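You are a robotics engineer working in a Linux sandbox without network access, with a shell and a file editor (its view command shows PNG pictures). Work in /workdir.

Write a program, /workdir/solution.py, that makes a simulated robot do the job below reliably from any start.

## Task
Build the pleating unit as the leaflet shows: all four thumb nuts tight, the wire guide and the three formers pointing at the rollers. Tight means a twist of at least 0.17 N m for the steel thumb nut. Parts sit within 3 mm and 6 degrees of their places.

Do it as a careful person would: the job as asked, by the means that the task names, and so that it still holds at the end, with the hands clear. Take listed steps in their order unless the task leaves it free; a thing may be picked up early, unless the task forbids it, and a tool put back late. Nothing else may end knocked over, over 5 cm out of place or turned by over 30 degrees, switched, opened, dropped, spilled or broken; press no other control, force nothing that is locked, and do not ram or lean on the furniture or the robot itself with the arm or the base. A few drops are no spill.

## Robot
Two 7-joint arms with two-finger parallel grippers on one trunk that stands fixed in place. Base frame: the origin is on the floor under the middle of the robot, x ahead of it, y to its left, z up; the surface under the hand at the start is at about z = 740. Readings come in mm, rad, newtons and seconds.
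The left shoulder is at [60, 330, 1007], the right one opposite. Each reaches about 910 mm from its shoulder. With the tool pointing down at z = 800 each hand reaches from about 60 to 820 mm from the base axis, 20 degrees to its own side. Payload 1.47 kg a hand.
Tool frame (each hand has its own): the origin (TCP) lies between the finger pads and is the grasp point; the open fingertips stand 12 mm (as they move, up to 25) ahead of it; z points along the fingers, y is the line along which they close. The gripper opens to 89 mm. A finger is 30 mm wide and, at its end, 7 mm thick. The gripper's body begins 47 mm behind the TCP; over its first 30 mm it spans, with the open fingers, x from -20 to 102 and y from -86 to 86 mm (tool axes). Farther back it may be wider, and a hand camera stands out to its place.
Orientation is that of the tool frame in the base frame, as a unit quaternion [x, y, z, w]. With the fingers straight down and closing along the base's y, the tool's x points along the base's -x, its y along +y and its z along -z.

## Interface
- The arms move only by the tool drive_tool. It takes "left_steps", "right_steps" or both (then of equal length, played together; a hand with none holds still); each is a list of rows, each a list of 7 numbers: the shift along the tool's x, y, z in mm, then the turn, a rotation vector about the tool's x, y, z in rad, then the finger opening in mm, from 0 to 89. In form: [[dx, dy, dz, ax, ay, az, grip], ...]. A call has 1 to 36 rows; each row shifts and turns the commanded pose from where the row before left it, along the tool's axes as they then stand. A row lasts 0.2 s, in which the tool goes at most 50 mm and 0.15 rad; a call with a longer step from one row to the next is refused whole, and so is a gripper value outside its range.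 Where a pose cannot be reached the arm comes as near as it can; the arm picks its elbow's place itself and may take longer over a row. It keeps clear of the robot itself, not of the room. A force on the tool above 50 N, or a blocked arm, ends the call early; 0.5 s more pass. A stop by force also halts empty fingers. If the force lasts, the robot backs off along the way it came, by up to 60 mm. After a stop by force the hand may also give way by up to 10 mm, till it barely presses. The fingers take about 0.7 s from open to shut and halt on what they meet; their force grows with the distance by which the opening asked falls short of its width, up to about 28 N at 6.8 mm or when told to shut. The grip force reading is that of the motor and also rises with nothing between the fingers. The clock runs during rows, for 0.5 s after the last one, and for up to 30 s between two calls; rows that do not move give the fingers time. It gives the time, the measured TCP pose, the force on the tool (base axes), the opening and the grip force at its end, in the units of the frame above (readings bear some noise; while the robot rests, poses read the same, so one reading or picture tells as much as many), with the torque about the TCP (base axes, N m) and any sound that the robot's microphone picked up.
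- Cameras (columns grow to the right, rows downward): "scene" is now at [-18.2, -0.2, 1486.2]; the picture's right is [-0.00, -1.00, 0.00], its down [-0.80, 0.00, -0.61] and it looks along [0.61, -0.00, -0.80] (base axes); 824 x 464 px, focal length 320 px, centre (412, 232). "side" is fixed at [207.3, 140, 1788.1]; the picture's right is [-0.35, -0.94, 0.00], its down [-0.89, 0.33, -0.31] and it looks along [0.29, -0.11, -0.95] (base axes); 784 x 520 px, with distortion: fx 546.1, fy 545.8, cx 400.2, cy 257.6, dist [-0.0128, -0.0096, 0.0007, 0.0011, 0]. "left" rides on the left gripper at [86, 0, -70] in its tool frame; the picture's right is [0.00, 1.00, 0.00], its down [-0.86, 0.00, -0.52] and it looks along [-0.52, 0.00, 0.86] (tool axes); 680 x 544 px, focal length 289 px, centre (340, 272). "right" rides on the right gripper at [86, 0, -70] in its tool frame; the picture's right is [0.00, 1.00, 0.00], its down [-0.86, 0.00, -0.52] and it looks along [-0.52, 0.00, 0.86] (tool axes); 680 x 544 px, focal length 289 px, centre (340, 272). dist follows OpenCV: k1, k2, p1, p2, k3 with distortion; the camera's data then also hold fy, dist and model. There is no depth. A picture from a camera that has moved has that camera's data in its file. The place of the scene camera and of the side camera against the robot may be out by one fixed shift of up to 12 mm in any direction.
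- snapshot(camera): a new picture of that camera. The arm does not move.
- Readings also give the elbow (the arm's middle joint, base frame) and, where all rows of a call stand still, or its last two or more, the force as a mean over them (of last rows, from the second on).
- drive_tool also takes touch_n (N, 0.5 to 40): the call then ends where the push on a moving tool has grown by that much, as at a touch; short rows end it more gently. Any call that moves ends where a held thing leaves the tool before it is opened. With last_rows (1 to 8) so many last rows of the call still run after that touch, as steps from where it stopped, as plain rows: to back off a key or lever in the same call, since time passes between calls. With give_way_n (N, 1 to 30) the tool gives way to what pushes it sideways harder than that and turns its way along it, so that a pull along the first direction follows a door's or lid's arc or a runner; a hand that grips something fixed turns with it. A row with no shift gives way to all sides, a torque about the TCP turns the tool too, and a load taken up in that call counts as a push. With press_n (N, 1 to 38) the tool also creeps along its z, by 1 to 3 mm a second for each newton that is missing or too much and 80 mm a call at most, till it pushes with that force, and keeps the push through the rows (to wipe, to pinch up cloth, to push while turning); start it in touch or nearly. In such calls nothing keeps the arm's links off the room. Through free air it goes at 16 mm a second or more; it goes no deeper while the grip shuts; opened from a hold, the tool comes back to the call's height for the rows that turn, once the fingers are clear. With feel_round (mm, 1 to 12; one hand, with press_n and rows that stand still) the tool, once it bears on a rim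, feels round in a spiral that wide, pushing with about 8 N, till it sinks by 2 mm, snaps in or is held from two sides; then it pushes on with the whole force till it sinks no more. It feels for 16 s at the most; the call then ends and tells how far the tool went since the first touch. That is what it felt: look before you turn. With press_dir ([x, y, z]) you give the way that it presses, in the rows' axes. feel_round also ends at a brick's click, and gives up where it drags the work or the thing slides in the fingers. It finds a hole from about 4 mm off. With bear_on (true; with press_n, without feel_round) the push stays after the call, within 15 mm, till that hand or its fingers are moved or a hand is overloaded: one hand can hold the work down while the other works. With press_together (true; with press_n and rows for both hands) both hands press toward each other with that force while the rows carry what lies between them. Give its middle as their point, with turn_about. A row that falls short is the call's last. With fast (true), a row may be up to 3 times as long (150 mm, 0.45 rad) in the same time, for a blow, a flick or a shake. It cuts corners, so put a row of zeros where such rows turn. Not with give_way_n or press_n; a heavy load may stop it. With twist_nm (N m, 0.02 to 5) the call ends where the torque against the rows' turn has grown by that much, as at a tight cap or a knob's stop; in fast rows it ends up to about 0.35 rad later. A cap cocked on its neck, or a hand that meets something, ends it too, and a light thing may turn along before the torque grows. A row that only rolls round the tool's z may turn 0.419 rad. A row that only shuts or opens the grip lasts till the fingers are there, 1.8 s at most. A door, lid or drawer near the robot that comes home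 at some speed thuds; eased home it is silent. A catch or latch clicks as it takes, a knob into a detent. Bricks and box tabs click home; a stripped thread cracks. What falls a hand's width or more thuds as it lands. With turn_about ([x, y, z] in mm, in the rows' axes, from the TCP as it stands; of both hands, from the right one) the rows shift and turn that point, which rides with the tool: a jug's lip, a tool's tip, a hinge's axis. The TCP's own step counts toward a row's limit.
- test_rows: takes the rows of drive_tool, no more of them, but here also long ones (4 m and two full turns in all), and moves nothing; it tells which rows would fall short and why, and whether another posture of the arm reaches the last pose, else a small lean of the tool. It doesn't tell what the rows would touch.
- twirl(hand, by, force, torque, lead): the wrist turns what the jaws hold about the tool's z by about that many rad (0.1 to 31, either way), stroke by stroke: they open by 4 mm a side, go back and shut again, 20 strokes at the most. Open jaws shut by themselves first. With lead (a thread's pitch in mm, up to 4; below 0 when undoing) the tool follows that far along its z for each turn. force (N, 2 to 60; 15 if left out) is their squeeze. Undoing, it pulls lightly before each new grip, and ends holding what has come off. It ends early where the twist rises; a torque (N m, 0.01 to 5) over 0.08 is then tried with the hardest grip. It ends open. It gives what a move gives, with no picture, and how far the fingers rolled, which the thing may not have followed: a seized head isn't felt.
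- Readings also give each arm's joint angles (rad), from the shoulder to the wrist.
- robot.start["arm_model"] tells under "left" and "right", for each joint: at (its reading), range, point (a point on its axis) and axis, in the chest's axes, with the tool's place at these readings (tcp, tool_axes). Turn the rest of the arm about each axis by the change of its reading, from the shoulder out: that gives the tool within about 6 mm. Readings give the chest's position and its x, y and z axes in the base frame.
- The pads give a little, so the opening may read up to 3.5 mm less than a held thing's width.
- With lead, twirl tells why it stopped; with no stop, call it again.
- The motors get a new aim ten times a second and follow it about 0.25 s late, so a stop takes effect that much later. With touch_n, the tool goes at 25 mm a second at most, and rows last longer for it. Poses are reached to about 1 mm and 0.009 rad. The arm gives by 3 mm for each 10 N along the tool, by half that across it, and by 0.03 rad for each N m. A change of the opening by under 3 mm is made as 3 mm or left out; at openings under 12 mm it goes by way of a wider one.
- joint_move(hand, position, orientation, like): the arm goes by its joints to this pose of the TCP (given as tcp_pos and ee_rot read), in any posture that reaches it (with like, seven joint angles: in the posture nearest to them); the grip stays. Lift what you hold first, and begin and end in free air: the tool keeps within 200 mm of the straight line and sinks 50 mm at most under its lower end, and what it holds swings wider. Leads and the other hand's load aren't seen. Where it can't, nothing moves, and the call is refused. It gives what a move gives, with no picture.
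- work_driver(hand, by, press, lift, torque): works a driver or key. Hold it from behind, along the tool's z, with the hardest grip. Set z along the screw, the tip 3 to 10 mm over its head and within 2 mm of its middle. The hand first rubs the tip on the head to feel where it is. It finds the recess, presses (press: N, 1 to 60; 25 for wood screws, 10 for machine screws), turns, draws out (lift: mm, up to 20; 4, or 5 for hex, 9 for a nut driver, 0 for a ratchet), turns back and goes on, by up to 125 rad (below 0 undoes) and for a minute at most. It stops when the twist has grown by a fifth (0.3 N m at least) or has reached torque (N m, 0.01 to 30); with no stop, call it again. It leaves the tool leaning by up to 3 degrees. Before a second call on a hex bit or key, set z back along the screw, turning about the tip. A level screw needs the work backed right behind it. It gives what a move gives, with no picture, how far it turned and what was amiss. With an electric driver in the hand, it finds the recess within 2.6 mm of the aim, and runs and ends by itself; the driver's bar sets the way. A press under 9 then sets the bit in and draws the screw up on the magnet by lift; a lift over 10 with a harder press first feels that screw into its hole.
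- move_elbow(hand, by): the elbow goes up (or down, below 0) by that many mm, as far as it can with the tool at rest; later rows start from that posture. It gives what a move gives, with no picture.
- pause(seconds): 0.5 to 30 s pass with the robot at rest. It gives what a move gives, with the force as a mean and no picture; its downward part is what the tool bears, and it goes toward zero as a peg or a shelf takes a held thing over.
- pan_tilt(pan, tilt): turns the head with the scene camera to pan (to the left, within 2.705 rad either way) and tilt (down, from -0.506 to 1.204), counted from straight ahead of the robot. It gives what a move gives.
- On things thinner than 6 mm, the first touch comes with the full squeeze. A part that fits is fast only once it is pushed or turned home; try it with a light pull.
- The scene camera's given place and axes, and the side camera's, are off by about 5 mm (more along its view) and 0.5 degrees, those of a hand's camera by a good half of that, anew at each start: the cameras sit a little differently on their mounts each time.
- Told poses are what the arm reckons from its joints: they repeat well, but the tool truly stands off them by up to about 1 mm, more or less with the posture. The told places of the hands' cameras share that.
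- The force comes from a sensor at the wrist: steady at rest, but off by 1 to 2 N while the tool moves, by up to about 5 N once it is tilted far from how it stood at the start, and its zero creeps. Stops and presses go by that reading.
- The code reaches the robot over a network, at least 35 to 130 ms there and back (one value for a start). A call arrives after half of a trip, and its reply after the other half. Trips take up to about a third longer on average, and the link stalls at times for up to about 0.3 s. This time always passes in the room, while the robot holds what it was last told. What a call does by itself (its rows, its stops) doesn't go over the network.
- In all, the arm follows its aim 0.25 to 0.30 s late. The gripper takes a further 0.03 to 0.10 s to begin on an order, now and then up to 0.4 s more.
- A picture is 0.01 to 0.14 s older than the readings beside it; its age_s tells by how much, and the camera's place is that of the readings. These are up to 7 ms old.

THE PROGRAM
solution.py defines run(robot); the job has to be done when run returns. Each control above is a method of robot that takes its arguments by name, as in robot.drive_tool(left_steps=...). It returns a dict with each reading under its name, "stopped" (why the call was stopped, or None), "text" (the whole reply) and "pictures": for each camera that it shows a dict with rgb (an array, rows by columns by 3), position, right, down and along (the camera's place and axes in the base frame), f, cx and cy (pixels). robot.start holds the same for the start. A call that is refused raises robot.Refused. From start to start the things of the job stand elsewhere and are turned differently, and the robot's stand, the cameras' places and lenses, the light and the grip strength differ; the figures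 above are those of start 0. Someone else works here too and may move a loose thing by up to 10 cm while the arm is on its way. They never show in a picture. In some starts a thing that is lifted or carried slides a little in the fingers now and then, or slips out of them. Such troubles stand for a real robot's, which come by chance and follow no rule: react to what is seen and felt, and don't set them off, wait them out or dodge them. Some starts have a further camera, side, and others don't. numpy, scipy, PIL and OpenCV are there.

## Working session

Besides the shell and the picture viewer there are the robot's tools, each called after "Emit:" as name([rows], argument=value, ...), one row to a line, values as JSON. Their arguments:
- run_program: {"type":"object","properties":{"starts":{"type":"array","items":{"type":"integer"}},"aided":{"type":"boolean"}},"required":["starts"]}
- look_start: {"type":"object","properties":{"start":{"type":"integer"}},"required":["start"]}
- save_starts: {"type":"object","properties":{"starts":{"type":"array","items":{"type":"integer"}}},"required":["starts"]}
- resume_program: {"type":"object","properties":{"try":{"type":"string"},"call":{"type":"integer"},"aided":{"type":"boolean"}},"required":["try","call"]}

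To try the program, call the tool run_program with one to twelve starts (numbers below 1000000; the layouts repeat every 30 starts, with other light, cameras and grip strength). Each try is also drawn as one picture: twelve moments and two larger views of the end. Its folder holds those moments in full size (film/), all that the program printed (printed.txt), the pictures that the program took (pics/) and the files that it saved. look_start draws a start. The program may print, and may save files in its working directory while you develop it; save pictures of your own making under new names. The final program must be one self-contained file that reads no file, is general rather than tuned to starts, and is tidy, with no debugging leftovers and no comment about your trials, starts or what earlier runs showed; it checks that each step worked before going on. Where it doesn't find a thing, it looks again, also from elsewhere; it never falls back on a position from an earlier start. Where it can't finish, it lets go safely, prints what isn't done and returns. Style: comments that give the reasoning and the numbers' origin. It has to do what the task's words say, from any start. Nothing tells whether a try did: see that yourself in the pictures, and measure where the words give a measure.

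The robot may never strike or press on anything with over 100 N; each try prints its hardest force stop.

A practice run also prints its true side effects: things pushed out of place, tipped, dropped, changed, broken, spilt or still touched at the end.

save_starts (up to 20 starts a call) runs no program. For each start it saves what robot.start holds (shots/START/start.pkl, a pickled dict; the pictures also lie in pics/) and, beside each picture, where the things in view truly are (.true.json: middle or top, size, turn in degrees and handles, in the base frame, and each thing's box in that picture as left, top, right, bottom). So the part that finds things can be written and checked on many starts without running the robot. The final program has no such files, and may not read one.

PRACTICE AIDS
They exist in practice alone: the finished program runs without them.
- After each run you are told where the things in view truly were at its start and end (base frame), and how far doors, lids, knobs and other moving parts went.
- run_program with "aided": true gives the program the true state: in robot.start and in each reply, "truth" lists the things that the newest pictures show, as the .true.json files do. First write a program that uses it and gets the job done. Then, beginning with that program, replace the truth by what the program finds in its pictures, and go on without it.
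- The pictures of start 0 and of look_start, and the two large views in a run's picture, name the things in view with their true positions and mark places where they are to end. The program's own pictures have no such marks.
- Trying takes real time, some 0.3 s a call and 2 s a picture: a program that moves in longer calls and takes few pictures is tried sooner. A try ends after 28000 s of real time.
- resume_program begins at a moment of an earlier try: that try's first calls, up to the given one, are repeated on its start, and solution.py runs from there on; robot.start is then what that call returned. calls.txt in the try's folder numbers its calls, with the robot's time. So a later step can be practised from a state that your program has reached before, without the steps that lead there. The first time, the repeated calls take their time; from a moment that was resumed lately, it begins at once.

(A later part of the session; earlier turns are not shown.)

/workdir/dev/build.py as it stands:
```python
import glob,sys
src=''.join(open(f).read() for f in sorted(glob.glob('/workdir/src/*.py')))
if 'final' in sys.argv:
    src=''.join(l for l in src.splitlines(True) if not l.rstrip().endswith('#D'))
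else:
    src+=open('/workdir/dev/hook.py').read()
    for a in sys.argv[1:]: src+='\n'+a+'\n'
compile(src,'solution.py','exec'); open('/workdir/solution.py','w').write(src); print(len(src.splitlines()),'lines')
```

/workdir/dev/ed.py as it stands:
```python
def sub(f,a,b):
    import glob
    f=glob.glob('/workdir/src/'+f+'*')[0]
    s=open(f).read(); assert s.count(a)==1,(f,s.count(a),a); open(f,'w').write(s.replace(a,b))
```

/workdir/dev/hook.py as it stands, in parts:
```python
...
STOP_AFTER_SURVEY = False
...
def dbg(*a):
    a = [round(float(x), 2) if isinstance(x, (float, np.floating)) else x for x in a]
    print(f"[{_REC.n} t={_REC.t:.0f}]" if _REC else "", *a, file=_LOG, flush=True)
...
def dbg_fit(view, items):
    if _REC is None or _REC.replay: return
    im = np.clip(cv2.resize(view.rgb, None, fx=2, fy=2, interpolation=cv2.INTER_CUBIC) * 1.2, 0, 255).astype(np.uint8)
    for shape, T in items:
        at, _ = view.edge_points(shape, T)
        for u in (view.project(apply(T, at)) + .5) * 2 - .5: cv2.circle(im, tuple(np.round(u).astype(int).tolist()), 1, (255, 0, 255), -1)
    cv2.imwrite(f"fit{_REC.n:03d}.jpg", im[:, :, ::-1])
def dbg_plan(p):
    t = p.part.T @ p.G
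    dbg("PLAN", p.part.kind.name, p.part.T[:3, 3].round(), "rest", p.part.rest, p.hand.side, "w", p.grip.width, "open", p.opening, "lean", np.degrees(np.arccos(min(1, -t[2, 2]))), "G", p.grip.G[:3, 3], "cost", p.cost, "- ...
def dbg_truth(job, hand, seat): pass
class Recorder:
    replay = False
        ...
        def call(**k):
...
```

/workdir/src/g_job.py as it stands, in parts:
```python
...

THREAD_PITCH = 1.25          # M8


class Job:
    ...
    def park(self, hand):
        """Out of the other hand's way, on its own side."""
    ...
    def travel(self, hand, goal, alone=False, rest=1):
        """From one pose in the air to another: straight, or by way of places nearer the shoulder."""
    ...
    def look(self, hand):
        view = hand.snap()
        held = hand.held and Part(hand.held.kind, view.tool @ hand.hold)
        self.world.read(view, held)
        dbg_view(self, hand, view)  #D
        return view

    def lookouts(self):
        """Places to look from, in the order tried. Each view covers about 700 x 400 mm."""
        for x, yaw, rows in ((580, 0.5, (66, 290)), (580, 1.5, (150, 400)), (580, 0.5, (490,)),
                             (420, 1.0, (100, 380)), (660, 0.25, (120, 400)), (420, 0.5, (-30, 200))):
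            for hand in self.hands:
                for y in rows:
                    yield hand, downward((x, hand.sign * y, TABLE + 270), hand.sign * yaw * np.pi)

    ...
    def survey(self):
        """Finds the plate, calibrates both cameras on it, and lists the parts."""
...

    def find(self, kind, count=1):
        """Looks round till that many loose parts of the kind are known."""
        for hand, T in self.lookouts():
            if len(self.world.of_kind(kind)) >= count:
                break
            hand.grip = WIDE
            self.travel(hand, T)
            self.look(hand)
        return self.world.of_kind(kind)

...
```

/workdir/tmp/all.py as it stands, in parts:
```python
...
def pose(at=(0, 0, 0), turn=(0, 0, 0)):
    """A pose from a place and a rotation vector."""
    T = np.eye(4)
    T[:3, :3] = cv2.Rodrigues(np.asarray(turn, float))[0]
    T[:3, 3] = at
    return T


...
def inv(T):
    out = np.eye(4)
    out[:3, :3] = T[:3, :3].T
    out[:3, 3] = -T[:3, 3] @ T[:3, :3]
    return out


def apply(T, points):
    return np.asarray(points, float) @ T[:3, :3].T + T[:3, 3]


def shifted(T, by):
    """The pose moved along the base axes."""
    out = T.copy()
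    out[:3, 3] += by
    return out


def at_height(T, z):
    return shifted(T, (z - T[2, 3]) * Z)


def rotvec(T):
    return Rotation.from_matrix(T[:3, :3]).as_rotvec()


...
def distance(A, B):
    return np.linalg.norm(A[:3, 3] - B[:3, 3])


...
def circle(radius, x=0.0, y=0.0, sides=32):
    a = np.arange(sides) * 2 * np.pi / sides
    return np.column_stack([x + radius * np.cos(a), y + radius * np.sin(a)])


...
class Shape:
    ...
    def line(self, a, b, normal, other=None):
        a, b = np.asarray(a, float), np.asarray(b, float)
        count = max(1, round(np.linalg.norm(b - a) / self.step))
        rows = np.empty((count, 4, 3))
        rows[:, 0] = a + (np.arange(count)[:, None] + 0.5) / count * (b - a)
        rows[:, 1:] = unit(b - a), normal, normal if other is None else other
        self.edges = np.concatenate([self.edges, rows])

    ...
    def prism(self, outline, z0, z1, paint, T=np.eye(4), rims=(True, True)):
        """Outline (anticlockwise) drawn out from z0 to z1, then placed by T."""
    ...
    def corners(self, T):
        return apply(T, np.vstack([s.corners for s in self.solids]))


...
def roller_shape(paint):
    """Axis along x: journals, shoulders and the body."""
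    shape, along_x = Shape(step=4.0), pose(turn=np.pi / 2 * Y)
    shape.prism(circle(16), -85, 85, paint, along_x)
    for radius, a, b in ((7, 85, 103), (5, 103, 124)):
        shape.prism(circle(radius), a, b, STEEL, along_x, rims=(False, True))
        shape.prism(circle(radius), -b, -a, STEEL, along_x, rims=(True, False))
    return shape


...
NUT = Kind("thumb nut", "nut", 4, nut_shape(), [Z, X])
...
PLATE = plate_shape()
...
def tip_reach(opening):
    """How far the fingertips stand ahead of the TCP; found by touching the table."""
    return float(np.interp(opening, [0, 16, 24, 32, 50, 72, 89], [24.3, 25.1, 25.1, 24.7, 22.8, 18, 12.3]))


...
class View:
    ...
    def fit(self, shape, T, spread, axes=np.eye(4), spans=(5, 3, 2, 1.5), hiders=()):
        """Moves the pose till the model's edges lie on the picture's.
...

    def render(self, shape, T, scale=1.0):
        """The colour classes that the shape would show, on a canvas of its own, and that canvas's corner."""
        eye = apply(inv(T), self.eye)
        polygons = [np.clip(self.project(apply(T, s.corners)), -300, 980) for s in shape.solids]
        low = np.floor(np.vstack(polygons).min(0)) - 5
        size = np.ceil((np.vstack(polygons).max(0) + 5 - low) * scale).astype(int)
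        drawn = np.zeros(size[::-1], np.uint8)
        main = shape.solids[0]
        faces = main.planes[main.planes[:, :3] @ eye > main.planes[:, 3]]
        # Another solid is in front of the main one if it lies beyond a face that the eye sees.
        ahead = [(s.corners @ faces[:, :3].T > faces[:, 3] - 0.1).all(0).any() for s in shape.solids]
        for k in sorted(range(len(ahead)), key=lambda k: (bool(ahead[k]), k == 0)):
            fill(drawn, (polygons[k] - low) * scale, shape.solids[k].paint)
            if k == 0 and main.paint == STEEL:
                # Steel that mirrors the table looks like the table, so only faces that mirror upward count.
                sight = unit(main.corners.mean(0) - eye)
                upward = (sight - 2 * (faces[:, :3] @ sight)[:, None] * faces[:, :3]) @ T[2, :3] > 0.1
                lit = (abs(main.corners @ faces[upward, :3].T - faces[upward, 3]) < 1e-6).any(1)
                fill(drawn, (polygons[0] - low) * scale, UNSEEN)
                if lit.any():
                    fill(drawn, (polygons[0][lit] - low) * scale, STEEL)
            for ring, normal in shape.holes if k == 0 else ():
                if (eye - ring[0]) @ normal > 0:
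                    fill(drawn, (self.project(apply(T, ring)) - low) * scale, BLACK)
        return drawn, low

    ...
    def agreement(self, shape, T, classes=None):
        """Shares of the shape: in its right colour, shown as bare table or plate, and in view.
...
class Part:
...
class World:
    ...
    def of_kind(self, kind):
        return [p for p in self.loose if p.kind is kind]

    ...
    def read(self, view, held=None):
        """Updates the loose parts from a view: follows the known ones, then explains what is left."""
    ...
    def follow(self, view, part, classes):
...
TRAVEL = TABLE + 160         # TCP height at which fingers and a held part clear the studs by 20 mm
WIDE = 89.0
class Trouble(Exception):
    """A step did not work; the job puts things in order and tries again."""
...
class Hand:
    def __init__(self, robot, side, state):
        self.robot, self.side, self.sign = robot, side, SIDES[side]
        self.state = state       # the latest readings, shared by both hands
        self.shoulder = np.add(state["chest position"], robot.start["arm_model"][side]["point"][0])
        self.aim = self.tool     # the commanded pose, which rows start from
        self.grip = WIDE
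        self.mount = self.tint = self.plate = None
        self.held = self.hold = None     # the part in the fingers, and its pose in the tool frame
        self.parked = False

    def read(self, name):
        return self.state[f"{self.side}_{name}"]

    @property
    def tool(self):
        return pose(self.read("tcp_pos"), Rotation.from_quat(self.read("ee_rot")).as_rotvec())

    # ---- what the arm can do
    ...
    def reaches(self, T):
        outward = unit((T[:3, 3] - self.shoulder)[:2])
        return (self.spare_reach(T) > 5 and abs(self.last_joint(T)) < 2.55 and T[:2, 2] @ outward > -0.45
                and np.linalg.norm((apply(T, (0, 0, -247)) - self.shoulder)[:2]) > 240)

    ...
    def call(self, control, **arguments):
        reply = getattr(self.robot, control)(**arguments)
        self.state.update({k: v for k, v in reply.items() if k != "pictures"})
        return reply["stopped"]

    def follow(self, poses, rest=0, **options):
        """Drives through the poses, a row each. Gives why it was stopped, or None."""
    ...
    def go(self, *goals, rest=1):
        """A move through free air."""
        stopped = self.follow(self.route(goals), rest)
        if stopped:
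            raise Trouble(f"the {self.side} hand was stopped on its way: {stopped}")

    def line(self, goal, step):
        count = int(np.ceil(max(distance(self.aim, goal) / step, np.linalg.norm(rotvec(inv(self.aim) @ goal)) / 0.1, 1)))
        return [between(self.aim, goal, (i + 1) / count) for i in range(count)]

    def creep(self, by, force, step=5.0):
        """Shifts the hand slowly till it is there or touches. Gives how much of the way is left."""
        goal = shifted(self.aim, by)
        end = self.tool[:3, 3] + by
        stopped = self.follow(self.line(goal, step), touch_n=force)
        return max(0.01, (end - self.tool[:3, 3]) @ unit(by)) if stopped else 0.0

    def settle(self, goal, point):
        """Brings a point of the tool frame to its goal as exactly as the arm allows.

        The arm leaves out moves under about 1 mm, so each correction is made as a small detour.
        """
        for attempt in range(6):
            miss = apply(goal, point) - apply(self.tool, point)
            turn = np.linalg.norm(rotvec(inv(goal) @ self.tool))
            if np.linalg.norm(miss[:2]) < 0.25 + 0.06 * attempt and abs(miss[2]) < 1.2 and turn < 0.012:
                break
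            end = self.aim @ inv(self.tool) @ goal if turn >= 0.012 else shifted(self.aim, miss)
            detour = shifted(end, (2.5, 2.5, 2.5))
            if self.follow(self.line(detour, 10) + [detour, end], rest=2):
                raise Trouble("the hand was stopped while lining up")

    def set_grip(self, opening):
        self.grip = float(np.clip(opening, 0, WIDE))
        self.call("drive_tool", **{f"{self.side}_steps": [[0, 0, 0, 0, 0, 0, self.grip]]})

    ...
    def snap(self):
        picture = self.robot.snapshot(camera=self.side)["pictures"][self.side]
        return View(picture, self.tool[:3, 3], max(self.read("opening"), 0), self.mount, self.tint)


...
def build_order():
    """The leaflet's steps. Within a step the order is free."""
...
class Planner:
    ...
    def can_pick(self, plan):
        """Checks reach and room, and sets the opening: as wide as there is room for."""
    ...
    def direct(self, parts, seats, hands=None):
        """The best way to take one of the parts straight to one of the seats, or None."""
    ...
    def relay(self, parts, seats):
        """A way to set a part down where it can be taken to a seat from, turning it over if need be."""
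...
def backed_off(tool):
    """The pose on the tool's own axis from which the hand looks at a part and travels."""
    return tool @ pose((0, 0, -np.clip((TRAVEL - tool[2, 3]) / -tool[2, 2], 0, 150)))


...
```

View /workdir/tmp/a.png

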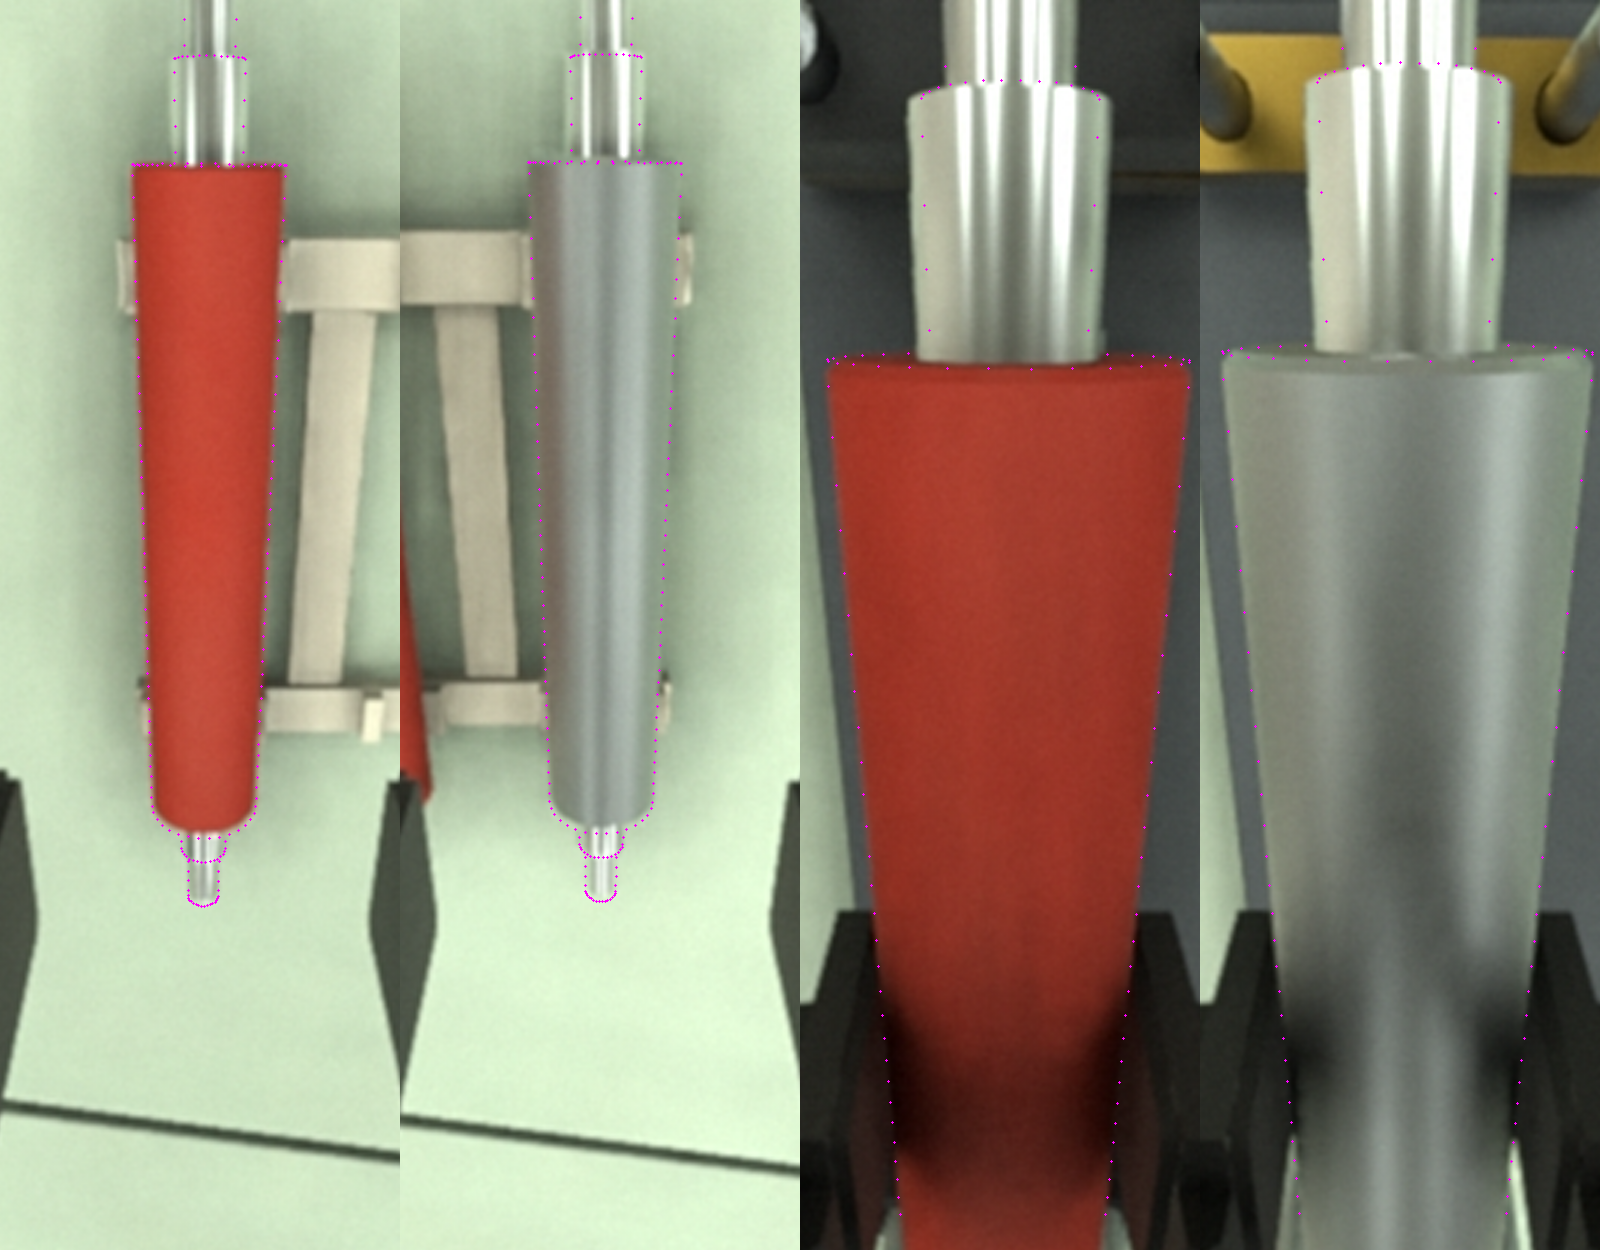

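```bash
cd /workdir; python - <<'E'
exec(open('dev/ed.py').read())
sub('b_','shape.prism(circle(16), -85, 85, paint, along_x)','shape.prism(circle(16), -84.2, 84.2, paint, along_x)')
sub('b_','((7, 85, 103), (5, 103, 124))','((8, 84.2, 103), (5, 103, 124))')
sub('c_','''    def render(self, shape, T, scale=1.0):''','''    def best_fit(self, shape, guesses, spread, axes, hiders=()):
        """Fits from each (pose, handicap) guess. Gives the best pose and its quality, from 0 to 1."""
        fits = []
        for guess, handicap in guesses:
            T, support = self.fit(shape, guess, spread, axes, (4, 2.5, 1.5), hiders)
            fits.append((support - handicap, support, T))
        fits = sorted(fits, key=lambda f: -f[0])[:5]
        colours = [self.agreement(shape, T)[0] for _, _, T in fits]
        (_, support, T), right = max(zip(fits, colours), key=lambda f: f[0][0] + 0.5 * f[1])
        dbg("   fit", support, right)  #D
        return T, min(support, right + 0.3)

    def render(self, shape, T, scale=1.0):''')
sub('e_','''        self.state.update({k: v for k, v in reply.items() if k != "pictures"})
        return reply["stopped"]''','''        self.state.update({k: v for k, v in reply.items() if k != "pictures"})
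        self.parked = False
        return reply["stopped"]''')
sub('e_','''            self.parked = False
            if stopped or distance(batch[-1], self.tool) > 6:
                self.aim = self.tool
                if self.held and self.read("opening") < 6:
                    self.held = None
                    raise Trouble("the part slipped out of the fingers")
                return stopped or "fell short"
            self.aim = batch[-1]
''','''            if not stopped and distance(batch[-1], self.tool) > 6:
                stopped = "fell short"
            self.aim = self.tool if stopped else batch[-1]
            if self.held and self.read("opening") < 8:       # the thinnest part is 16 mm
                name, self.held = self.held.kind.name, None
                raise Trouble(f"the {name} slipped out of the fingers")
            if stopped:
                return stopped
''')
sub('e_','''    def settle(self, goal, point):''','''    def press(self, force, **options):
        """Pushes straight down with that force for two seconds."""
        down = (-self.tool[2, :3]).tolist()
        self.follow([self.aim] * 10, press_n=force, press_dir=down, **options)
        self.aim = self.tool

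    def settle(self, goal, point):''')
s=open('src/g_job.py').read()
i=s.index('    def find(self, kind, count=1):')
s=s[:i]+'''    def find(self, kind):
        """Looks round till a loose part of the kind is known."""
        for hand, T in self.lookouts():
            if self.world.of_kind(kind):
                break
            hand.grip = WIDE
            self.travel(hand, T)
            self.look(hand)
        return self.world.of_kind(kind)

    # ---- taking up and setting down

    def pick(self, plan):
        """Looks again from just over the part, then takes it. False if it has to be planned anew."""
        hand, part = plan.hand, plan.part
        planned = part.T
        hand.grip = WIDE
        self.travel(hand, backed_off(planned @ plan.G))
        view = self.look(hand)
        if part not in self.world.loose or part.view is not view:
            dbg("not confirmed", part.kind.name, part in self.world.loose)  #D
            if part in self.world.loose:
                self.world.loose.remove(part)
            return False
        if part.kind is NUT and part.rest == 0:      # its turn is not to be seen, and doesn't matter
            part.T = shifted(planned, part.T[:3, 3] - planned[:3, 3])
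        if not self.planner.can_pick(plan):
            dbg("no room after look")  #D
            return False
        tool = part.T @ plan.G
        hand.grip = plan.opening
        hand.follow(hand.line(backed_off(tool), 20), rest=3)
        # Someone may move things meanwhile, so the last stretch is made by touch.
        hand.go(tool @ pose((0, 0, -55)))
        if hand.follow(hand.line(tool, 5), touch_n=7) and distance(hand.tool, tool) > 2.5:
            self.planner.failed.append((hand, tool))
            raise Trouble(f"the fingers met something on their way to the {part.kind.name}")
        hold = inv(hand.tool) @ part.T
        hand.set_grip(0)
        dbg("gripped", part.kind.name, hand.read("opening"), plan.grip.width, (inv(tool) @ hand.tool)[:3, 3], hand.read("wrist_force"))  #D
        # The pads centre the part and square it; along them it stays where it lay.
        hand.hold = inv(plan.G)
        hand.hold[[0, 2], 3] = hold[[0, 2], 3]
        closed = -4.5 < hand.read("opening") - plan.grip.width < (2 if plan.grip.square else 6)
        if not closed or plan.grip.square and not self.see_hold(hand, hand.snap(), part.kind, slipped=False):
            self.planner.failed.append((hand, tool))
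            hand.set_grip(plan.opening)
            raise Trouble(f"the fingers did not close properly on the {part.kind.name}")
        hand.held = part
        self.world.loose.remove(part)
        hand.go(shifted(hand.aim, 20 * Z), shifted(backed_off(tool), 5 * Z), rest=0)
        return True

    def see_hold(self, hand, view, kind, slipped=True):
        """Measures how the part sits between the pads, where it can slide and swivel. False if it isn't seen."""
        pads = pose((0, 0, tip_reach(view.opening) - 6))
        slides = [(x, 0, 0) for x in (0, -2, 2)]
        if slipped:
            swivels = (0, -0.03, 0.03, -0.07, 0.07) if kind.family == "roller" else (0, -0.1, 0.1, -0.2, 0.2)
            slides = [(x, z, a) for x in (0, -2.5, 2.5, -5, 5) for z in (0, 3, 6, -3) for a in swivels]
        guesses = [(view.tool @ pads @ pose((x, 0, z), a * Y) @ inv(pads) @ hand.hold, 0.04 * bool(z or a))
                   for x, z, a in slides]
        T, quality = view.best_fit(kind.shape, guesses, (1, 0.3, 0.5, 0.002, 0.012, 0.002), view.tool)
        hold = inv(view.tool) @ T
        dbg("hold", hold[:3, 3] - hand.hold[:3, 3], rotvec(hold @ inv(hand.hold)) * 1e3, quality, *dbg_hold(hand, kind, T))  #D
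        dbg_fit(view, [(kind.shape, T)])  #D
        if quality > 0.5:
            hand.hold = hold
        return quality > 0.5

    def let_go(self, hand, spare):
        hand.held = None
        hand.set_grip(hand.read("opening") + spare)

    def put_down(self, hand, tool):
        """Lowers the held part by touch till the tool is at that pose, and leaves it there."""
        self.travel(hand, backed_off(tool), rest=0)
        hand.go(shifted(tool, 30 * Z))
        if not hand.creep(-23 * Z, 5):
            hand.creep(-10 * Z, 4, step=1.5)
        self.let_go(hand, 12)
        self.withdraw(hand)

    def withdraw(self, hand):
        """Backs the empty hand off along its fingers, and looks at what it left."""
        hand.follow(hand.line(backed_off(hand.aim), 25))
        hand.set_grip(WIDE)
        return self.look(hand)

    # ---- fitting

    def see_plate(self, hand, view):
        """The plate's pose as this picture has it. Against that, the camera's own errors mostly cancel."""
        hiders = [(p.kind.shape, p.T) for p in self.world.fitted]
        if hand.held:
            hiders.append((hand.held.kind.shape, view.tool @ hand.hold))
        plate, support = view.fit(PLATE, hand.plate, (1, 1, 0, 0, 0, 0.004), spans=(4, 2, 1.5), hiders=hiders)
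        dbg("plate", plate[:2, 3] - hand.plate[:2, 3], (rotvec(plate) - rotvec(hand.plate))[2] * 1e3, support)  #D
        return plate if support > 0.4 else hand.plate

    def line_up(self, plan, seated):
        """Brings the held part 4 mm over its studs or peg. Gives the pose that it is to end in."""
        hand, seat = plan.hand, plan.seat
        view = hand.snap()
        if not self.see_hold(hand, view, seat.kind):
            raise Trouble(f"the {seat.name} is not to be seen between the fingers")
        target = self.see_plate(hand, view) @ seated
        goal = shifted(target @ inv(hand.hold), (seat.entry + 4) * Z)
        if np.linalg.norm(rotvec(inv(plan.G) @ inv(hand.hold))) > 0.25 or not hand.reaches(goal):
            raise Trouble(f"the {seat.name} has swivelled too far in the fingers")
        goal = shifted(goal, DEV_OFFSET)  #D
        hand.settle(goal, hand.hold[:3, 3])
        dbg("settled", apply(hand.tool, hand.hold[:3, 3]) - target[:3, 3], rotvec(hand.tool @ inv(goal)) * 1e3)  #D
        return target

    def lower(self, plan, target, feel):
        """Lowers the lined-up part onto its studs or peg. False if it is caught on the way."""
        hand, seat, family = plan.hand, plan.seat, plan.seat.kind.family

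        def height():
            return (hand.tool @ hand.hold)[2, 3] - target[2, 3]

        def down_to(level, force, step):
            left = hand.creep((level - height()) * Z, force, step)
            dbg("   down to", level, "left", left, "height", height(), hand.read("wrist_force"), hand.read("torque"))  #D
            return not left

        down_to(seat.entry - 6, 5, 1)
        if height() > seat.entry - 3.5 and feel and family != "roller":
            hand.press(8, feel_round=3)
            dbg("   felt", height(), hand.state["text"][-300:])  #D
        if height() > seat.entry - 3.5:
            return False
        if family == "nut":          # the stud's top 9 mm have no thread
            down_to(seat.entry - 11, 4, 1)
            return True
        if height() > plan.drop + 9:
            down_to(plan.drop + 8, 10, 5)
        down_to(plan.drop or -3, 6, 1)
        if family == "former":       # a socket may sit tight on its peg
            hand.press(20)
            dbg("   pressed", height(), hand.read("wrist_force"))  #D
        return height() < plan.drop + (5 if family == "saddle" else 2.5)

    def tighten(self, hand):
        """Turns the nut between the fingers till it is tight. Each call is good for three turns."""
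        for _ in range(5):
            stopped = hand.call("twirl", hand=hand.side, by=31, lead=THREAD_PITCH, torque=TWIST)
            hand.aim, hand.grip = hand.tool, hand.read("opening")
            dbg("twirl", hand.tool[:3, 3], hand.state["fingers rolled"], hand.state["strokes"])  #D
            if stopped:
                return
        raise Trouble("a thumb nut turns without getting tight")

    def see_seat(self, hand, view, seat, seated):
        """How the part lies against its seat (a pose in the seat's frame), or None if it isn't there."""
        plate = self.see_plate(hand, view)
        target = plate @ seated
        hiders = [(PLATE, plate)] + [(p.kind.shape, plate @ inv(self.world.plate) @ p.T) for p in self.world.fitted]
        guesses = [(shifted(target, up * Z), 0.03 * bool(up)) for up in np.arange(0, seat.entry + 3, 3)]
        T, quality = view.best_fit(seat.kind.shape, guesses, (0.5, 0.5, 2, 0.02, 0.02, 0.02), target, hiders)
        dbg("seat", seat.name, T[:3, 3] - target[:3, 3], rotvec(T @ inv(target)) * 1e3, quality, *dbg_hold(hand, seat.kind, T))  #D
        dbg_fit(view, [(seat.kind.shape, T)])  #D
        return inv(target) @ T if quality > 0.5 else None

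    def insert(self, plan):
        hand, seat = plan.hand, plan.seat
        seated = plan.goal @ inv(plan.G)
        for attempt in range(4):
            over = shifted(hand.plate @ seated @ inv(hand.hold), (seat.entry + 12) * Z)
            if attempt:
                hand.go(at_height(hand.aim, over[2, 3]), over, rest=2)
            else:
                self.travel(hand, over, rest=2)
            target = self.line_up(plan, seated)
            if self.lower(plan, target, feel=attempt > 0):
                break
        else:
            raise Trouble(f"the {seat.name} does not go into its place")
        self.let_go(hand, 8)
        if seat.kind is NUT:
            self.tighten(hand)
        hand.go(at_height(hand.aim, TRAVEL + 10))
        hand.set_grip(WIDE)
        self.see_seat(hand, hand.snap(), seat, seated)
        self.world.fitted.append(Part(seat.kind, self.world.plate @ seated))

    def recover(self, plan):
        """After trouble: puts a held part back where it was taken from, and frees the hand."""
        hand = plan.hand
        if hand.held:
            hand.follow(hand.line(at_height(hand.aim, max(TRAVEL, hand.aim[2, 3])), 15))
            self.put_down(hand, plan.part.T @ plan.G)
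        else:
            self.withdraw(hand)

    def work(self, seats):
        """One move toward filling one of the seats."""
        kind = seats[0].kind
        parts = self.find(kind)
        if not parts:
            raise Trouble(f"no {kind.name} is to be seen")
        plan = self.planner.direct(parts, seats) or self.planner.relay(parts, seats)
        if plan is None:
            raise Trouble(f"there is no way to grip the {kind.name}")
        dbg_plan(plan)  #D
        try:
            if self.pick(plan):
                if plan.seat:
                    self.insert(plan)
                    seats.remove(plan.seat)
                else:
                    self.put_down(plan.hand, plan.goal)
        except Trouble as trouble:
            dbg("TROUBLE", trouble)  #D
            self.recover(plan)

    def build(self):
        self.survey()
        if STOP_AFTER_SURVEY: return  #D
        for seats in build_order():
            for _ in range(6 * len(seats)):
                if seats:
                    self.work(seats)
            if seats:
                raise Trouble(f"the {seats[0].name} could not be fitted")
        for hand in self.hands:
            self.park(hand)


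def run(robot):
    Job(robot).build()
'''
s=s.replace('THREAD_PITCH = 1.25          # M8\n','THREAD_PITCH = 1.25          # M8\nTWIST = 0.3                  # well over the 0.17 N m asked for; the wrist reads to about 0.04\n')
open('src/g_job.py','w').write(s)
h=open('dev/hook.py').read()
h=h.replace('def dbg_truth(job, hand, seat): pass\n','''DEV_OFFSET = np.zeros(3)
def dbg_hold(hand, kind, T):
    key = kind.name.split()
    c = [t for t in hand.state.get("truth") or [] if key[0] in t["name"] and key[-1] in t["name"]]
    if not c: return ()
    at = T[:3, 3] if kind.family != "former" else apply(T, (0, 19, kind.shape.corners(np.eye(4))[:, 2].max() / 2))
    t = min(c, key=lambda t: np.linalg.norm(t["centre"] - at))
    return "| est-true", at - t["centre"], "yaw", t["yaw"], "tilt", t["tilt"]
''')
open('dev/hook.py','w').write(h)
E
python dev/build.py
```

```text
1671 lines
```

Emit:
run_program(starts=[0,1], aided=true)

```text
start 0: the program ran to its end; ended at 164 s after 81 calls; force stops 0; side effects: none; picture: runs/011_start0/film.png
truly, at the start (base frame, mm): gold saddle middle [441.0, 203.0, 751.0], turned -55.0 degrees; gold saddle middle [489.0, -419.0, 751.0], turned 178.0 degrees; bare metal roller middle [681.0, 289.0, 764.0], turned -98.0 degrees; black saddle middle [470.0, 33.0, 756.0], turned -99.0 degrees; black saddle middle [416.0, -63.0, 756.0], turned -47.0 degrees; red rubber roller middle [749.0, 280.0, 764.0], turned -98.0 degrees; blue saddle middle [415.0, 108.0, 748.0], turned 110.0 degrees; blue saddle middle [746.0, -132.0, 748.0], turned 155.0 degrees; orange wire guide middle [687.0, -330.0, 761.0], turned -108.0 degrees; yellow pleat former middle [677.0, -187.0, 758.0], turned -178.0 degrees; green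 pleat former middle [767.0, -325.0, 756.0], turned -150.0 degrees; purple pleat former middle [792.0, -228.0, 755.0], turned -62.0 degrees; steel thumb nut middle [603.0, -188.0, 747.0], turned 50.0 degrees; steel thumb nut middle [523.0, -256.0, 747.0], turned 32.0 degrees; steel thumb nut middle [377.0, -259.0, 747.0], turned 115.0 degrees; steel thumb nut middle [586.0, -280.0, 747.0], turned -116.0 degrees
truly, at the end (base frame, mm): gold saddle middle [639.0, -112.0, 765.0], turned -90.0 degrees; gold saddle middle [576.0, -222.0, 748.0], turned 81.0 degrees; bare metal roller middle [681.0, 289.0, 764.0], turned -98.0 degrees; black saddle middle [470.0, 33.0, 756.0], turned -99.0 degrees; black saddle middle [416.0, -63.0, 756.0], turned -47.0 degrees; red rubber roller middle [749.0, 280.0, 764.0], turned -98.0 degrees; blue saddle middle [415.0, 108.0, 748.0], turned 110.0 degrees; blue saddle middle [746.0, -132.0, 748.0], turned 155.0 degrees; orange wire guide middle [687.0, -330.0, 761.0], turned -108.0 degrees; yellow pleat former middle [677.0, -187.0, 758.0], turned -178.0 degrees; green pleat former middle [767.0, -325.0, 756.0], turned -150.0 degrees; purple pleat former middle [792.0, -228.0, 755.0], turned -62.0 degrees; steel thumb nut middle [604.0, -185.0, 747.0], turned 56.0 degrees; steel thumb nut middle [523.0, -256.0, 747.0], turned 32.0 degrees; steel thumb nut middle [377.0, -259.0, 747.0], turned 115.0 degrees; steel thumb nut middle [586.0, -280.0, 747.0], turned -116.0 degrees
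EXC t_height(hand.aim, max(TRAVEL, hand.aim[2, 3])), 15))
    ~~~~~~~~~~~^^^^^^^^^^^^^^^^^^^^^^^^^^^^^^^^^^^^^^^^^^^^^^^^^^^^^^^^^^^^^^^^^
  File "solution.py", line 926, in follow
    raise Trouble(f"the {name} slipped out of the fingers")
<run_path>.Trouble: the gold saddle slipped out of the fingers

start 1: the program ran to its end; ended at 1587 s after 461 calls; force stops 0; side effects: none; picture: runs/011_start1/film.png
truly, at the start (base frame, mm): gold saddle middle [459.0, 315.0, 751.0], turned 48.0 degrees; gold saddle middle [357.0, -177.0, 751.0], turned 21.0 degrees; bare metal roller middle [685.0, 320.0, 764.0], turned -66.0 degrees; black saddle middle [389.0, 58.0, 756.0], turned 90.0 degrees; black saddle middle [420.0, -253.0, 756.0], turned 24.0 degrees; red rubber roller middle [747.0, 347.0, 764.0], turned -66.0 degrees; blue saddle middle [561.0, 186.0, 748.0], turned -111.0 degrees; blue saddle middle [670.0, -196.0, 748.0], turned 137.0 degrees; orange wire guide middle [740.0, -325.0, 761.0], turned 73.0 degrees; yellow pleat former middle [730.0, -106.0, 758.0], turned 27.0 degrees; green pleat former middle [634.0, -352.0, 756.0], turned -21.0 degrees; purple pleat former middle [773.0, -265.0, 755.0], turned -95.0 degrees; steel thumb nut middle [594.0, -174.0, 747.0], turned -169.0 degrees; steel thumb nut middle [474.0, -131.0, 747.0], turned -32.0 degrees; steel thumb nut middle [550.0, -254.0, 747.0], turned 69.0 degrees; steel thumb nut middle [543.0, -409.0, 747.0], turned 161.0 degrees
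truly, at the end (base frame, mm): gold saddle middle [639.0, -112.0, 765.0], turned -90.0 degrees; gold saddle middle [638.0, 113.0, 765.0], turned 90.0 degrees; bare metal roller middle [638.0, 0.0, 775.0], turned -90.0 degrees; black saddle middle [638.0, -112.0, 792.0], turned 90.0 degrees; black saddle middle [638.0, 113.0, 792.0], turned 90.0 degrees; red rubber roller middle [638.0, 0.0, 808.0], turned -90.0 degrees; blue saddle middle [638.0, 112.0, 816.0], turned -90.0 degrees; blue saddle middle [638.0, -112.0, 816.0], turned 89.0 degrees; orange wire guide middle [740.0, -325.0, 761.0], turned 73.0 degrees; yellow pleat former middle [730.0, -106.0, 758.0], turned 27.0 degrees; green pleat former middle [634.0, -352.0, 756.0], turned -21.0 degrees; purple pleat former middle [571.0, -65.0, 769.0], turned -90.0 degrees; steel thumb nut middle [664.0, 113.0, 831.0], turned -106.0 degrees; steel thumb nut middle [612.0, 112.0, 831.0], turned 6.0 degrees; steel thumb nut middle [612.0, -112.0, 831.0], turned 49.0 degrees; steel thumb nut middle [664.0, -111.0, 831.0], turned 160.0 degrees
EXC 668, in run
    try: _run(_REC)
         ~~~~^^^^^^
  File "solution.py", line 1615, in run
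    Job(robot).build()
    ~~~~~~~~~~~~~~~~^^
  File "solution.py", line 1609, in build
    raise Trouble(f"the {seats[0].name} could not be fitted")
<run_path>.Trouble: the purple former could not be fitted
```

```bash
cd /workdir; ls runs | tail -3; cut -c1-200 runs/011_start0/log.txt | grep -v "   down\|   fit\|] plate\|settled" | head -120
```

```text
010_start3
011_start0
011_start1
[19 t=33] calibrated right [-1.03  2.27 -4.05] [-4.92  3.28 -0.64] [602.58  -0.22] -0.46 0.07
[28 t=54] calibrated left [-0.11  2.37 -2.15] [-0.35  1.59  2.03] [602.78  -0.32] -2.59 0.08
[28 t=54] PLAN gold saddle [442. 203. 751.] rest 0 right w 16.0 open 34.0 lean 0.0 G [ 0.   0.  23.1] cost 0.9 -> right gold saddle drop 8
[35 t=83] gripped gold saddle 15.9 16.0 [-1.51 -1.56 -0.2 ] [-0.3, -0.5, 0.3]
[36 t=83] hold [0.23 0.11 0.82] [0.02 9.7  0.62] 0.96 | est-true [0.72 0.23 0.18] yaw -55.0 tilt 0
[39 t=89] hold [-0.12  0.01  0.22] [-0.1  -2.14  0.53] 0.95 | est-true [ 0.53 -0.46  0.15] yaw -90.0 tilt 1
[50 t=108] seat right gold saddle [ 0.28 -0.09  0.17] [-0.94  5.47  4.86] 0.9 | est-true [-0.32 -0.53 -0.53] yaw -90.0 tilt 0
[50 t=108] PLAN gold saddle [ 488. -420.  751.] rest 0 right w 16.0 open 34.0 lean 7.5 G [ 0.   -3.24 24.62] cost 1.64 -> left gold saddle drop 10
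[56 t=121] gripped gold saddle 0.0 16.0 [-0.44  1.14 -0.02] [0.0, -0.1, 0.3]
[57 t=122] TROUBLE the fingers did not close properly on the gold saddle
[60 t=126] PLAN gold saddle [ 429. -440.  751.] rest 0 right w 16.0 open 34.0 lean 7.5 G [ 0.    3.24 24.62] cost 1.64 -> left gold saddle drop 10
[66 t=135] gripped gold saddle 15.9 16.0 [ 0.28 -0.02 -0.02] [0.0, 0.2, 0.3]
[67 t=135] hold [-0.46  0.1  -0.03] [-0.    5.23 -0.14] 0.95 | est-true [-0.43  0.03 -0.2 ] yaw 174.0 tilt 0
[69 t=143] STOP drive_tool stopped in row 28 (right hand): the held thing left the tool; the commanded pose is now the measured one
[69 t=143] TROUBLE the gold saddle slipped out of the fingers
[72 t=146] PLAN gold saddle [ 523. -188.  748.] rest 1 right w 72.0 open 79.0 lean 22.5 G [18.2   0.   15.12] cost 4.18 -> [347.  20. 766.] drop 0.0
[78 t=161] gripped gold saddle 72.0 72.0 [-0.95 -0.41 -0.15] [0.1, -0.4, -0.1]
[79 t=161] hold [-0.87  0.09  0.78] [-0.04  0.04  0.18] 0.91 | est-true [ 0.2  -0.59 -0.19] yaw -35.0 tilt 90
[80 t=163] STOP drive_tool stopped in row 6 (right hand): the held thing left the tool; the commanded pose is now the measured one
[80 t=163] TROUBLE the right hand was stopped on its way: stopped in row 6 (right hand): the held thing left the tool; the commanded pose is now the measured one
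[81 t=164] Traceback (most recent call last):
  File "solution.py", line 1591, in work
    if self.pick(plan):
       ~~~~~~~~~^^^^^^
  File "solution.py", line 1434, in pick
    hand.go(shifted(hand.aim, 20 * Z), shifted(backed_off(tool), 5 * Z), rest=0)
    ~~~~~~~^^^^^^^^^^^^^^^^^^^^^^^^^^^^^^^^^^^^^^^^^^^^^^^^^^^^^^^^^^^^^^^^^^^^^
  File "solution.py", line 937, in go
    raise Trouble(f"the {self.side} hand was stopped on its way: {stopped}")
<run_path>.Trouble: the right hand was stopped on its way: stopped in row 6 (right hand): the held thing left the tool; the commanded pose is now the measured one

During handling of the above exception, another exception occurred:

Traceback (most recent call last):
  File "solution.py", line 1668, in run
    try: _run(_REC)
         ~~~~^^^^^^
  File "solution.py", line 1615, in run
    Job(robot).build()
    ~~~~~~~~~~~~~~~~^^
  File "solution.py", line 1607, in build
    self.work(seats)
    ~~~~~~~~~^^^^^^^
  File "solution.py", line 1599, in work
    self.recover(plan)
    ~~~~~~~~~~~~^^^^^^
  File "solution.py", line 1575, in recover
    hand.follow(hand.line(at_height(hand.aim, max(TRAVEL, hand.aim[2, 3])), 15))
    ~~~~~~~~~~~^^^^^^^^^^^^^^^^^^^^^^^^^^^^^^^^^^^^^^^^^^^^^^^^^^^^^^^^^^^^^^^^^
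  File "solution.py", line 926, in follow
    raise Trouble(f"the {name} slipped out of the fingers")
<run_path>.Trouble: the gold saddle slipped out of the fingers

[81 t=164] cpu 16.76
```

```bash
cd /workdir; for d in 010_start3 011_start0 011_start1; do echo $d; ls -l --time-style=full-iso runs/$d runs/$d/pics | awk '{print $7,$9}' | sort | sed -n '3p;4p;$p'; done; cut -c1-200 runs/011_start1/log.txt | grep  "PLAN\|TROUB\|STOP\|twirl\|seat\|not conf\|no room" | head -70; tail -2 runs/011_start1/log.txt
```

```text
010_start3
 
 
11:51:35.754321339 film
011_start0
 
 
12:59:17.794469803 film
011_start1
 
 
13:44:57.794569948 film
[28 t=53] PLAN gold saddle [ 357. -176.  751.] rest 0 left w 16.0 open 34.0 lean 0.0 G [ 0.   0.  23.1] cost 0.88 -> left gold saddle drop 8
[47 t=98] seat left gold saddle [-0.04  0.17  0.32] [-2.56 -9.64 -3.33] 0.86 | est-true [ 0.78 -0.28 -0.38] yaw 90.0 tilt 0
[47 t=98] PLAN gold saddle [460. 315. 751.] rest 0 left w 16.0 open 34.0 lean 7.5 G [ 0.   -3.24 24.62] cost 1.54 -> right gold saddle drop 10
[67 t=135] seat right gold saddle [0.31 0.17 0.98] [-0.37  5.87 -1.1 ] 0.84 | est-true [-0.34  0.39  0.28] yaw -90.0 tilt 0
[67 t=135] PLAN bare roller [685. 320. 764.] rest 0 left w 32.0 open 50.0 lean 0.0 G [ 0.   0.  13.7] cost 0.54 -> bare roller drop 0
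[85 t=170] seat bare roller [ 0.58 -0.08  0.1 ] [-8.93 -0.01 -1.07] 0.84 | est-true [0.18 0.33 0.4 ] yaw -90.0 tilt 1
[85 t=170] PLAN black saddle [ 420. -253.  756.] rest 0 left w 16.0 open 34.0 lean 0.0 G [ 0.   0.  23.1] cost 0.02 -> left black saddle drop 0
[104 t=203] seat left black saddle [0.36 0.11 0.35] [-5.39 -1.84  1.74] 0.88 | est-true [-0.14 -0.33 -0.35] yaw 90.0 tilt 0
[104 t=203] PLAN black saddle [390.  59. 756.] rest 0 right w 16.0 open 34.0 lean 0.0 G [ 0.   0.  23.1] cost 0.13 -> right black saddle drop 0
[124 t=241] seat right black saddle [-0.09  0.29  1.01] [-2.19 -3.22 -3.2 ] 0.88 | est-true [0.6  0.29 0.31] yaw 90.0 tilt 0
[124 t=241] PLAN red roller [747. 347. 764.] rest 0 left w 32.0 open 50.0 lean 0.0 G [ 0.   0.  13.7] cost 0.55 -> red roller drop 0
[146 t=281] seat red roller [ 0.28 -0.11  0.33] [-3.26 -0.27  2.38] 0.87 | est-true [ 0.74  0.4  -0.37] yaw -90.0 tilt 0
[146 t=281] PLAN blue saddle [561. 187. 748.] rest 0 left w 16.0 open 34.0 lean 0.0 G [ 0.   0.  20.1] cost 0.86 -> left blue saddle drop 8
[165 t=310] seat left blue saddle [ 0.12 -0.24  0.88] [-1.18 -3.74 -4.67] 0.93 | est-true [0.51 0.31 0.18] yaw -90.0 tilt 0
[165 t=310] PLAN blue saddle [ 670. -196.  748.] rest 0 right w 16.0 open 34.0 lean 0.0 G [ 0.   0.  20.1] cost 0.94 -> right blue saddle drop 8
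[185 t=344] seat right blue saddle [0.26 0.64 0.91] [-5.84 -3.86 -9.11] 0.96 | est-true [ 0.11 -0.06  0.21] yaw 89.0 tilt 0
[185 t=344] PLAN thumb nut [ 475. -130.  747.] rest 0 left w 24.0 open 42.0 lean 0.0 G [ 0.   0.  21.1] cost 0.37 -> near left thumb nut drop 0
[204 t=442] twirl [612.1 112.4 860.1] 19.37 7
[205 t=510] twirl [610.3 113.1 857.5] 18.85 7
[206 t=555] STOP twirl the twist at the wrist rose to the torque asked for
[206 t=555] twirl [611.2 111.8 857.8] 5.46 5
[209 t=558] seat near left thumb nut [-0.05 -0.04  0.8 ] [ 4.55  0.19 -0.17] 0.8 | est-true [-0.2  -0.14  0.1 ] yaw 6.0 tilt 0
[209 t=558] PLAN thumb nut [ 550. -253.  747.] rest 0 right w 24.0 open 42.0 lean 0.0 G [ 0.   0.  21.1] cost 0.38 -> near right thumb nut drop 0
[227 t=650] twirl [ 612.1 -111.5  855. ] 17.98 7
[228 t=719] twirl [ 612.  -111.8  850.6] 19.02 7
[229 t=791] STOP twirl the twist at the wrist rose to the torque asked for
[229 t=791] twirl [ 611.9 -111.8  849.7] 13.49 7
[232 t=793] seat near right thumb nut [0.01 0.1  0.64] [-4.14  2.2   0.27] 0.8 | est-true [ 0.52  0.45 -0.06] yaw 49.0 tilt 0
[232 t=793] PLAN thumb nut [ 543. -408.  747.] rest 0 right w 24.0 open 42.0 lean 0.0 G [ 0.   0.  21.1] cost 0.38 -> far right thumb nut drop 0
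[249 t=881] twirl [ 663.8 -111.5  856. ] 18.33 7
[250 t=949] twirl [ 664.  -111.4  853. ] 18.85 7
[251 t=1011] twirl [ 664.1 -109.1  853.7] 9.44 7
[252 t=1080] STOP twirl the twist at the wrist rose to the torque asked for
[252 t=1080] twirl [ 664.4 -111.6  853.2] 9.43 8
[255 t=1082] seat far right thumb nut [-0.05  0.06  1.42] [-1.55  3.12  0.15] 0.75 | est-true [0.39 0.35 0.72] yaw 159.0 tilt 0
[255 t=1082] PLAN thumb nut [ 595. -174.  747.] rest 0 right w 24.0 open 35.0 lean 0.0 G [ 0.   0.  21.1] cost 0.57 -> [465.  70. 768.] drop 0.0
[263 t=1098] STOP drive_tool stopped in row 5 (right hand): the held thing left the tool; the commanded pose is now the measured one
[263 t=1098] TROUBLE the thumb nut slipped out of the fingers
[266 t=1100] PLAN thumb nut [ 592. -174.  747.] rest 0 right w 24.0 open 31.0 lean 0.0 G [ 0.   0.  21.1] cost 0.57 -> [465.  70. 768.] drop 0.0
[273 t=1113] TROUBLE the fingers did not close properly on the thumb nut
[276 t=1117] PLAN thumb nut [ 660. -201.  747.] rest 0 right w 24.0 open 35.0 lean 0.0 G [ 0.   0.  21.1] cost 0.38 -> [465.  70. 768.] drop 0.0
[292 t=1145] PLAN thumb nut [465.  69. 747.] rest 0 left w 24.0 open 42.0 lean 0.0 G [ 0.   0.  21.1] cost 0.38 -> far left thumb nut drop 0
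[310 t=1237] twirl [663.5 113.  857.3] 19.2 7
[311 t=1311] STOP twirl the twist at the wrist rose to the torque asked for
[311 t=1311] twirl [664.2 113.  854.5] 17.98 8
[314 t=1314] seat far left thumb nut [-0.16  0.13  0.64] [ 0.07 -7.01  0.04] 0.81 | est-true [-0.23  0.56 -0.06] yaw -106.0 tilt 0
[314 t=1314] PLAN purple former [ 754. -263.  740.] rest 0 right w 24.0 open 42.0 lean 0.0 G [ 0.   0.  35.1] cost 0.03 -> purple former drop 0
[331 t=1351] TROUBLE the right hand was stopped on its way: fell short
[337 t=1361] PLAN purple former [553. -65. 753.] rest 0 right w 24.0 open 42.0 lean 0.0 G [ 0.   0.  35.1] cost 0.07 -> purple former drop 0
[358 t=1401] TROUBLE the right hand was stopped on its way: fell short
[364 t=1411] PLAN purple former [553. -66. 753.] rest 0 right w 24.0 open 42.0 lean 0.0 G [ 0.   0.  35.1] cost 0.07 -> purple former drop 0
[382 t=1444] TROUBLE the right hand was stopped on its way: fell short
[388 t=1454] PLAN purple former [553. -66. 753.] rest 0 right w 24.0 open 42.0 lean 0.0 G [ 0.   0.  35.1] cost 0.07 -> purple former drop 0
[407 t=1490] TROUBLE the right hand was stopped on its way: fell short
[413 t=1500] PLAN purple former [553. -66. 753.] rest 0 right w 24.0 open 42.0 lean 0.0 G [ 0.   0.  35.1] cost 0.07 -> purple former drop 0
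[433 t=1538] TROUBLE the right hand was stopped on its way: fell short
[439 t=1548] PLAN purple former [553. -65. 753.] rest 0 right w 24.0 open 42.0 lean 0.0 G [ 0.   0.  35.1] cost 0.07 -> purple former drop 0
[458 t=1584] TROUBLE the right hand was stopped on its way: fell short
    raise Trouble(f"the {seats[0].name} could not be fitted")

[461 t=1586] cpu 49.88
```

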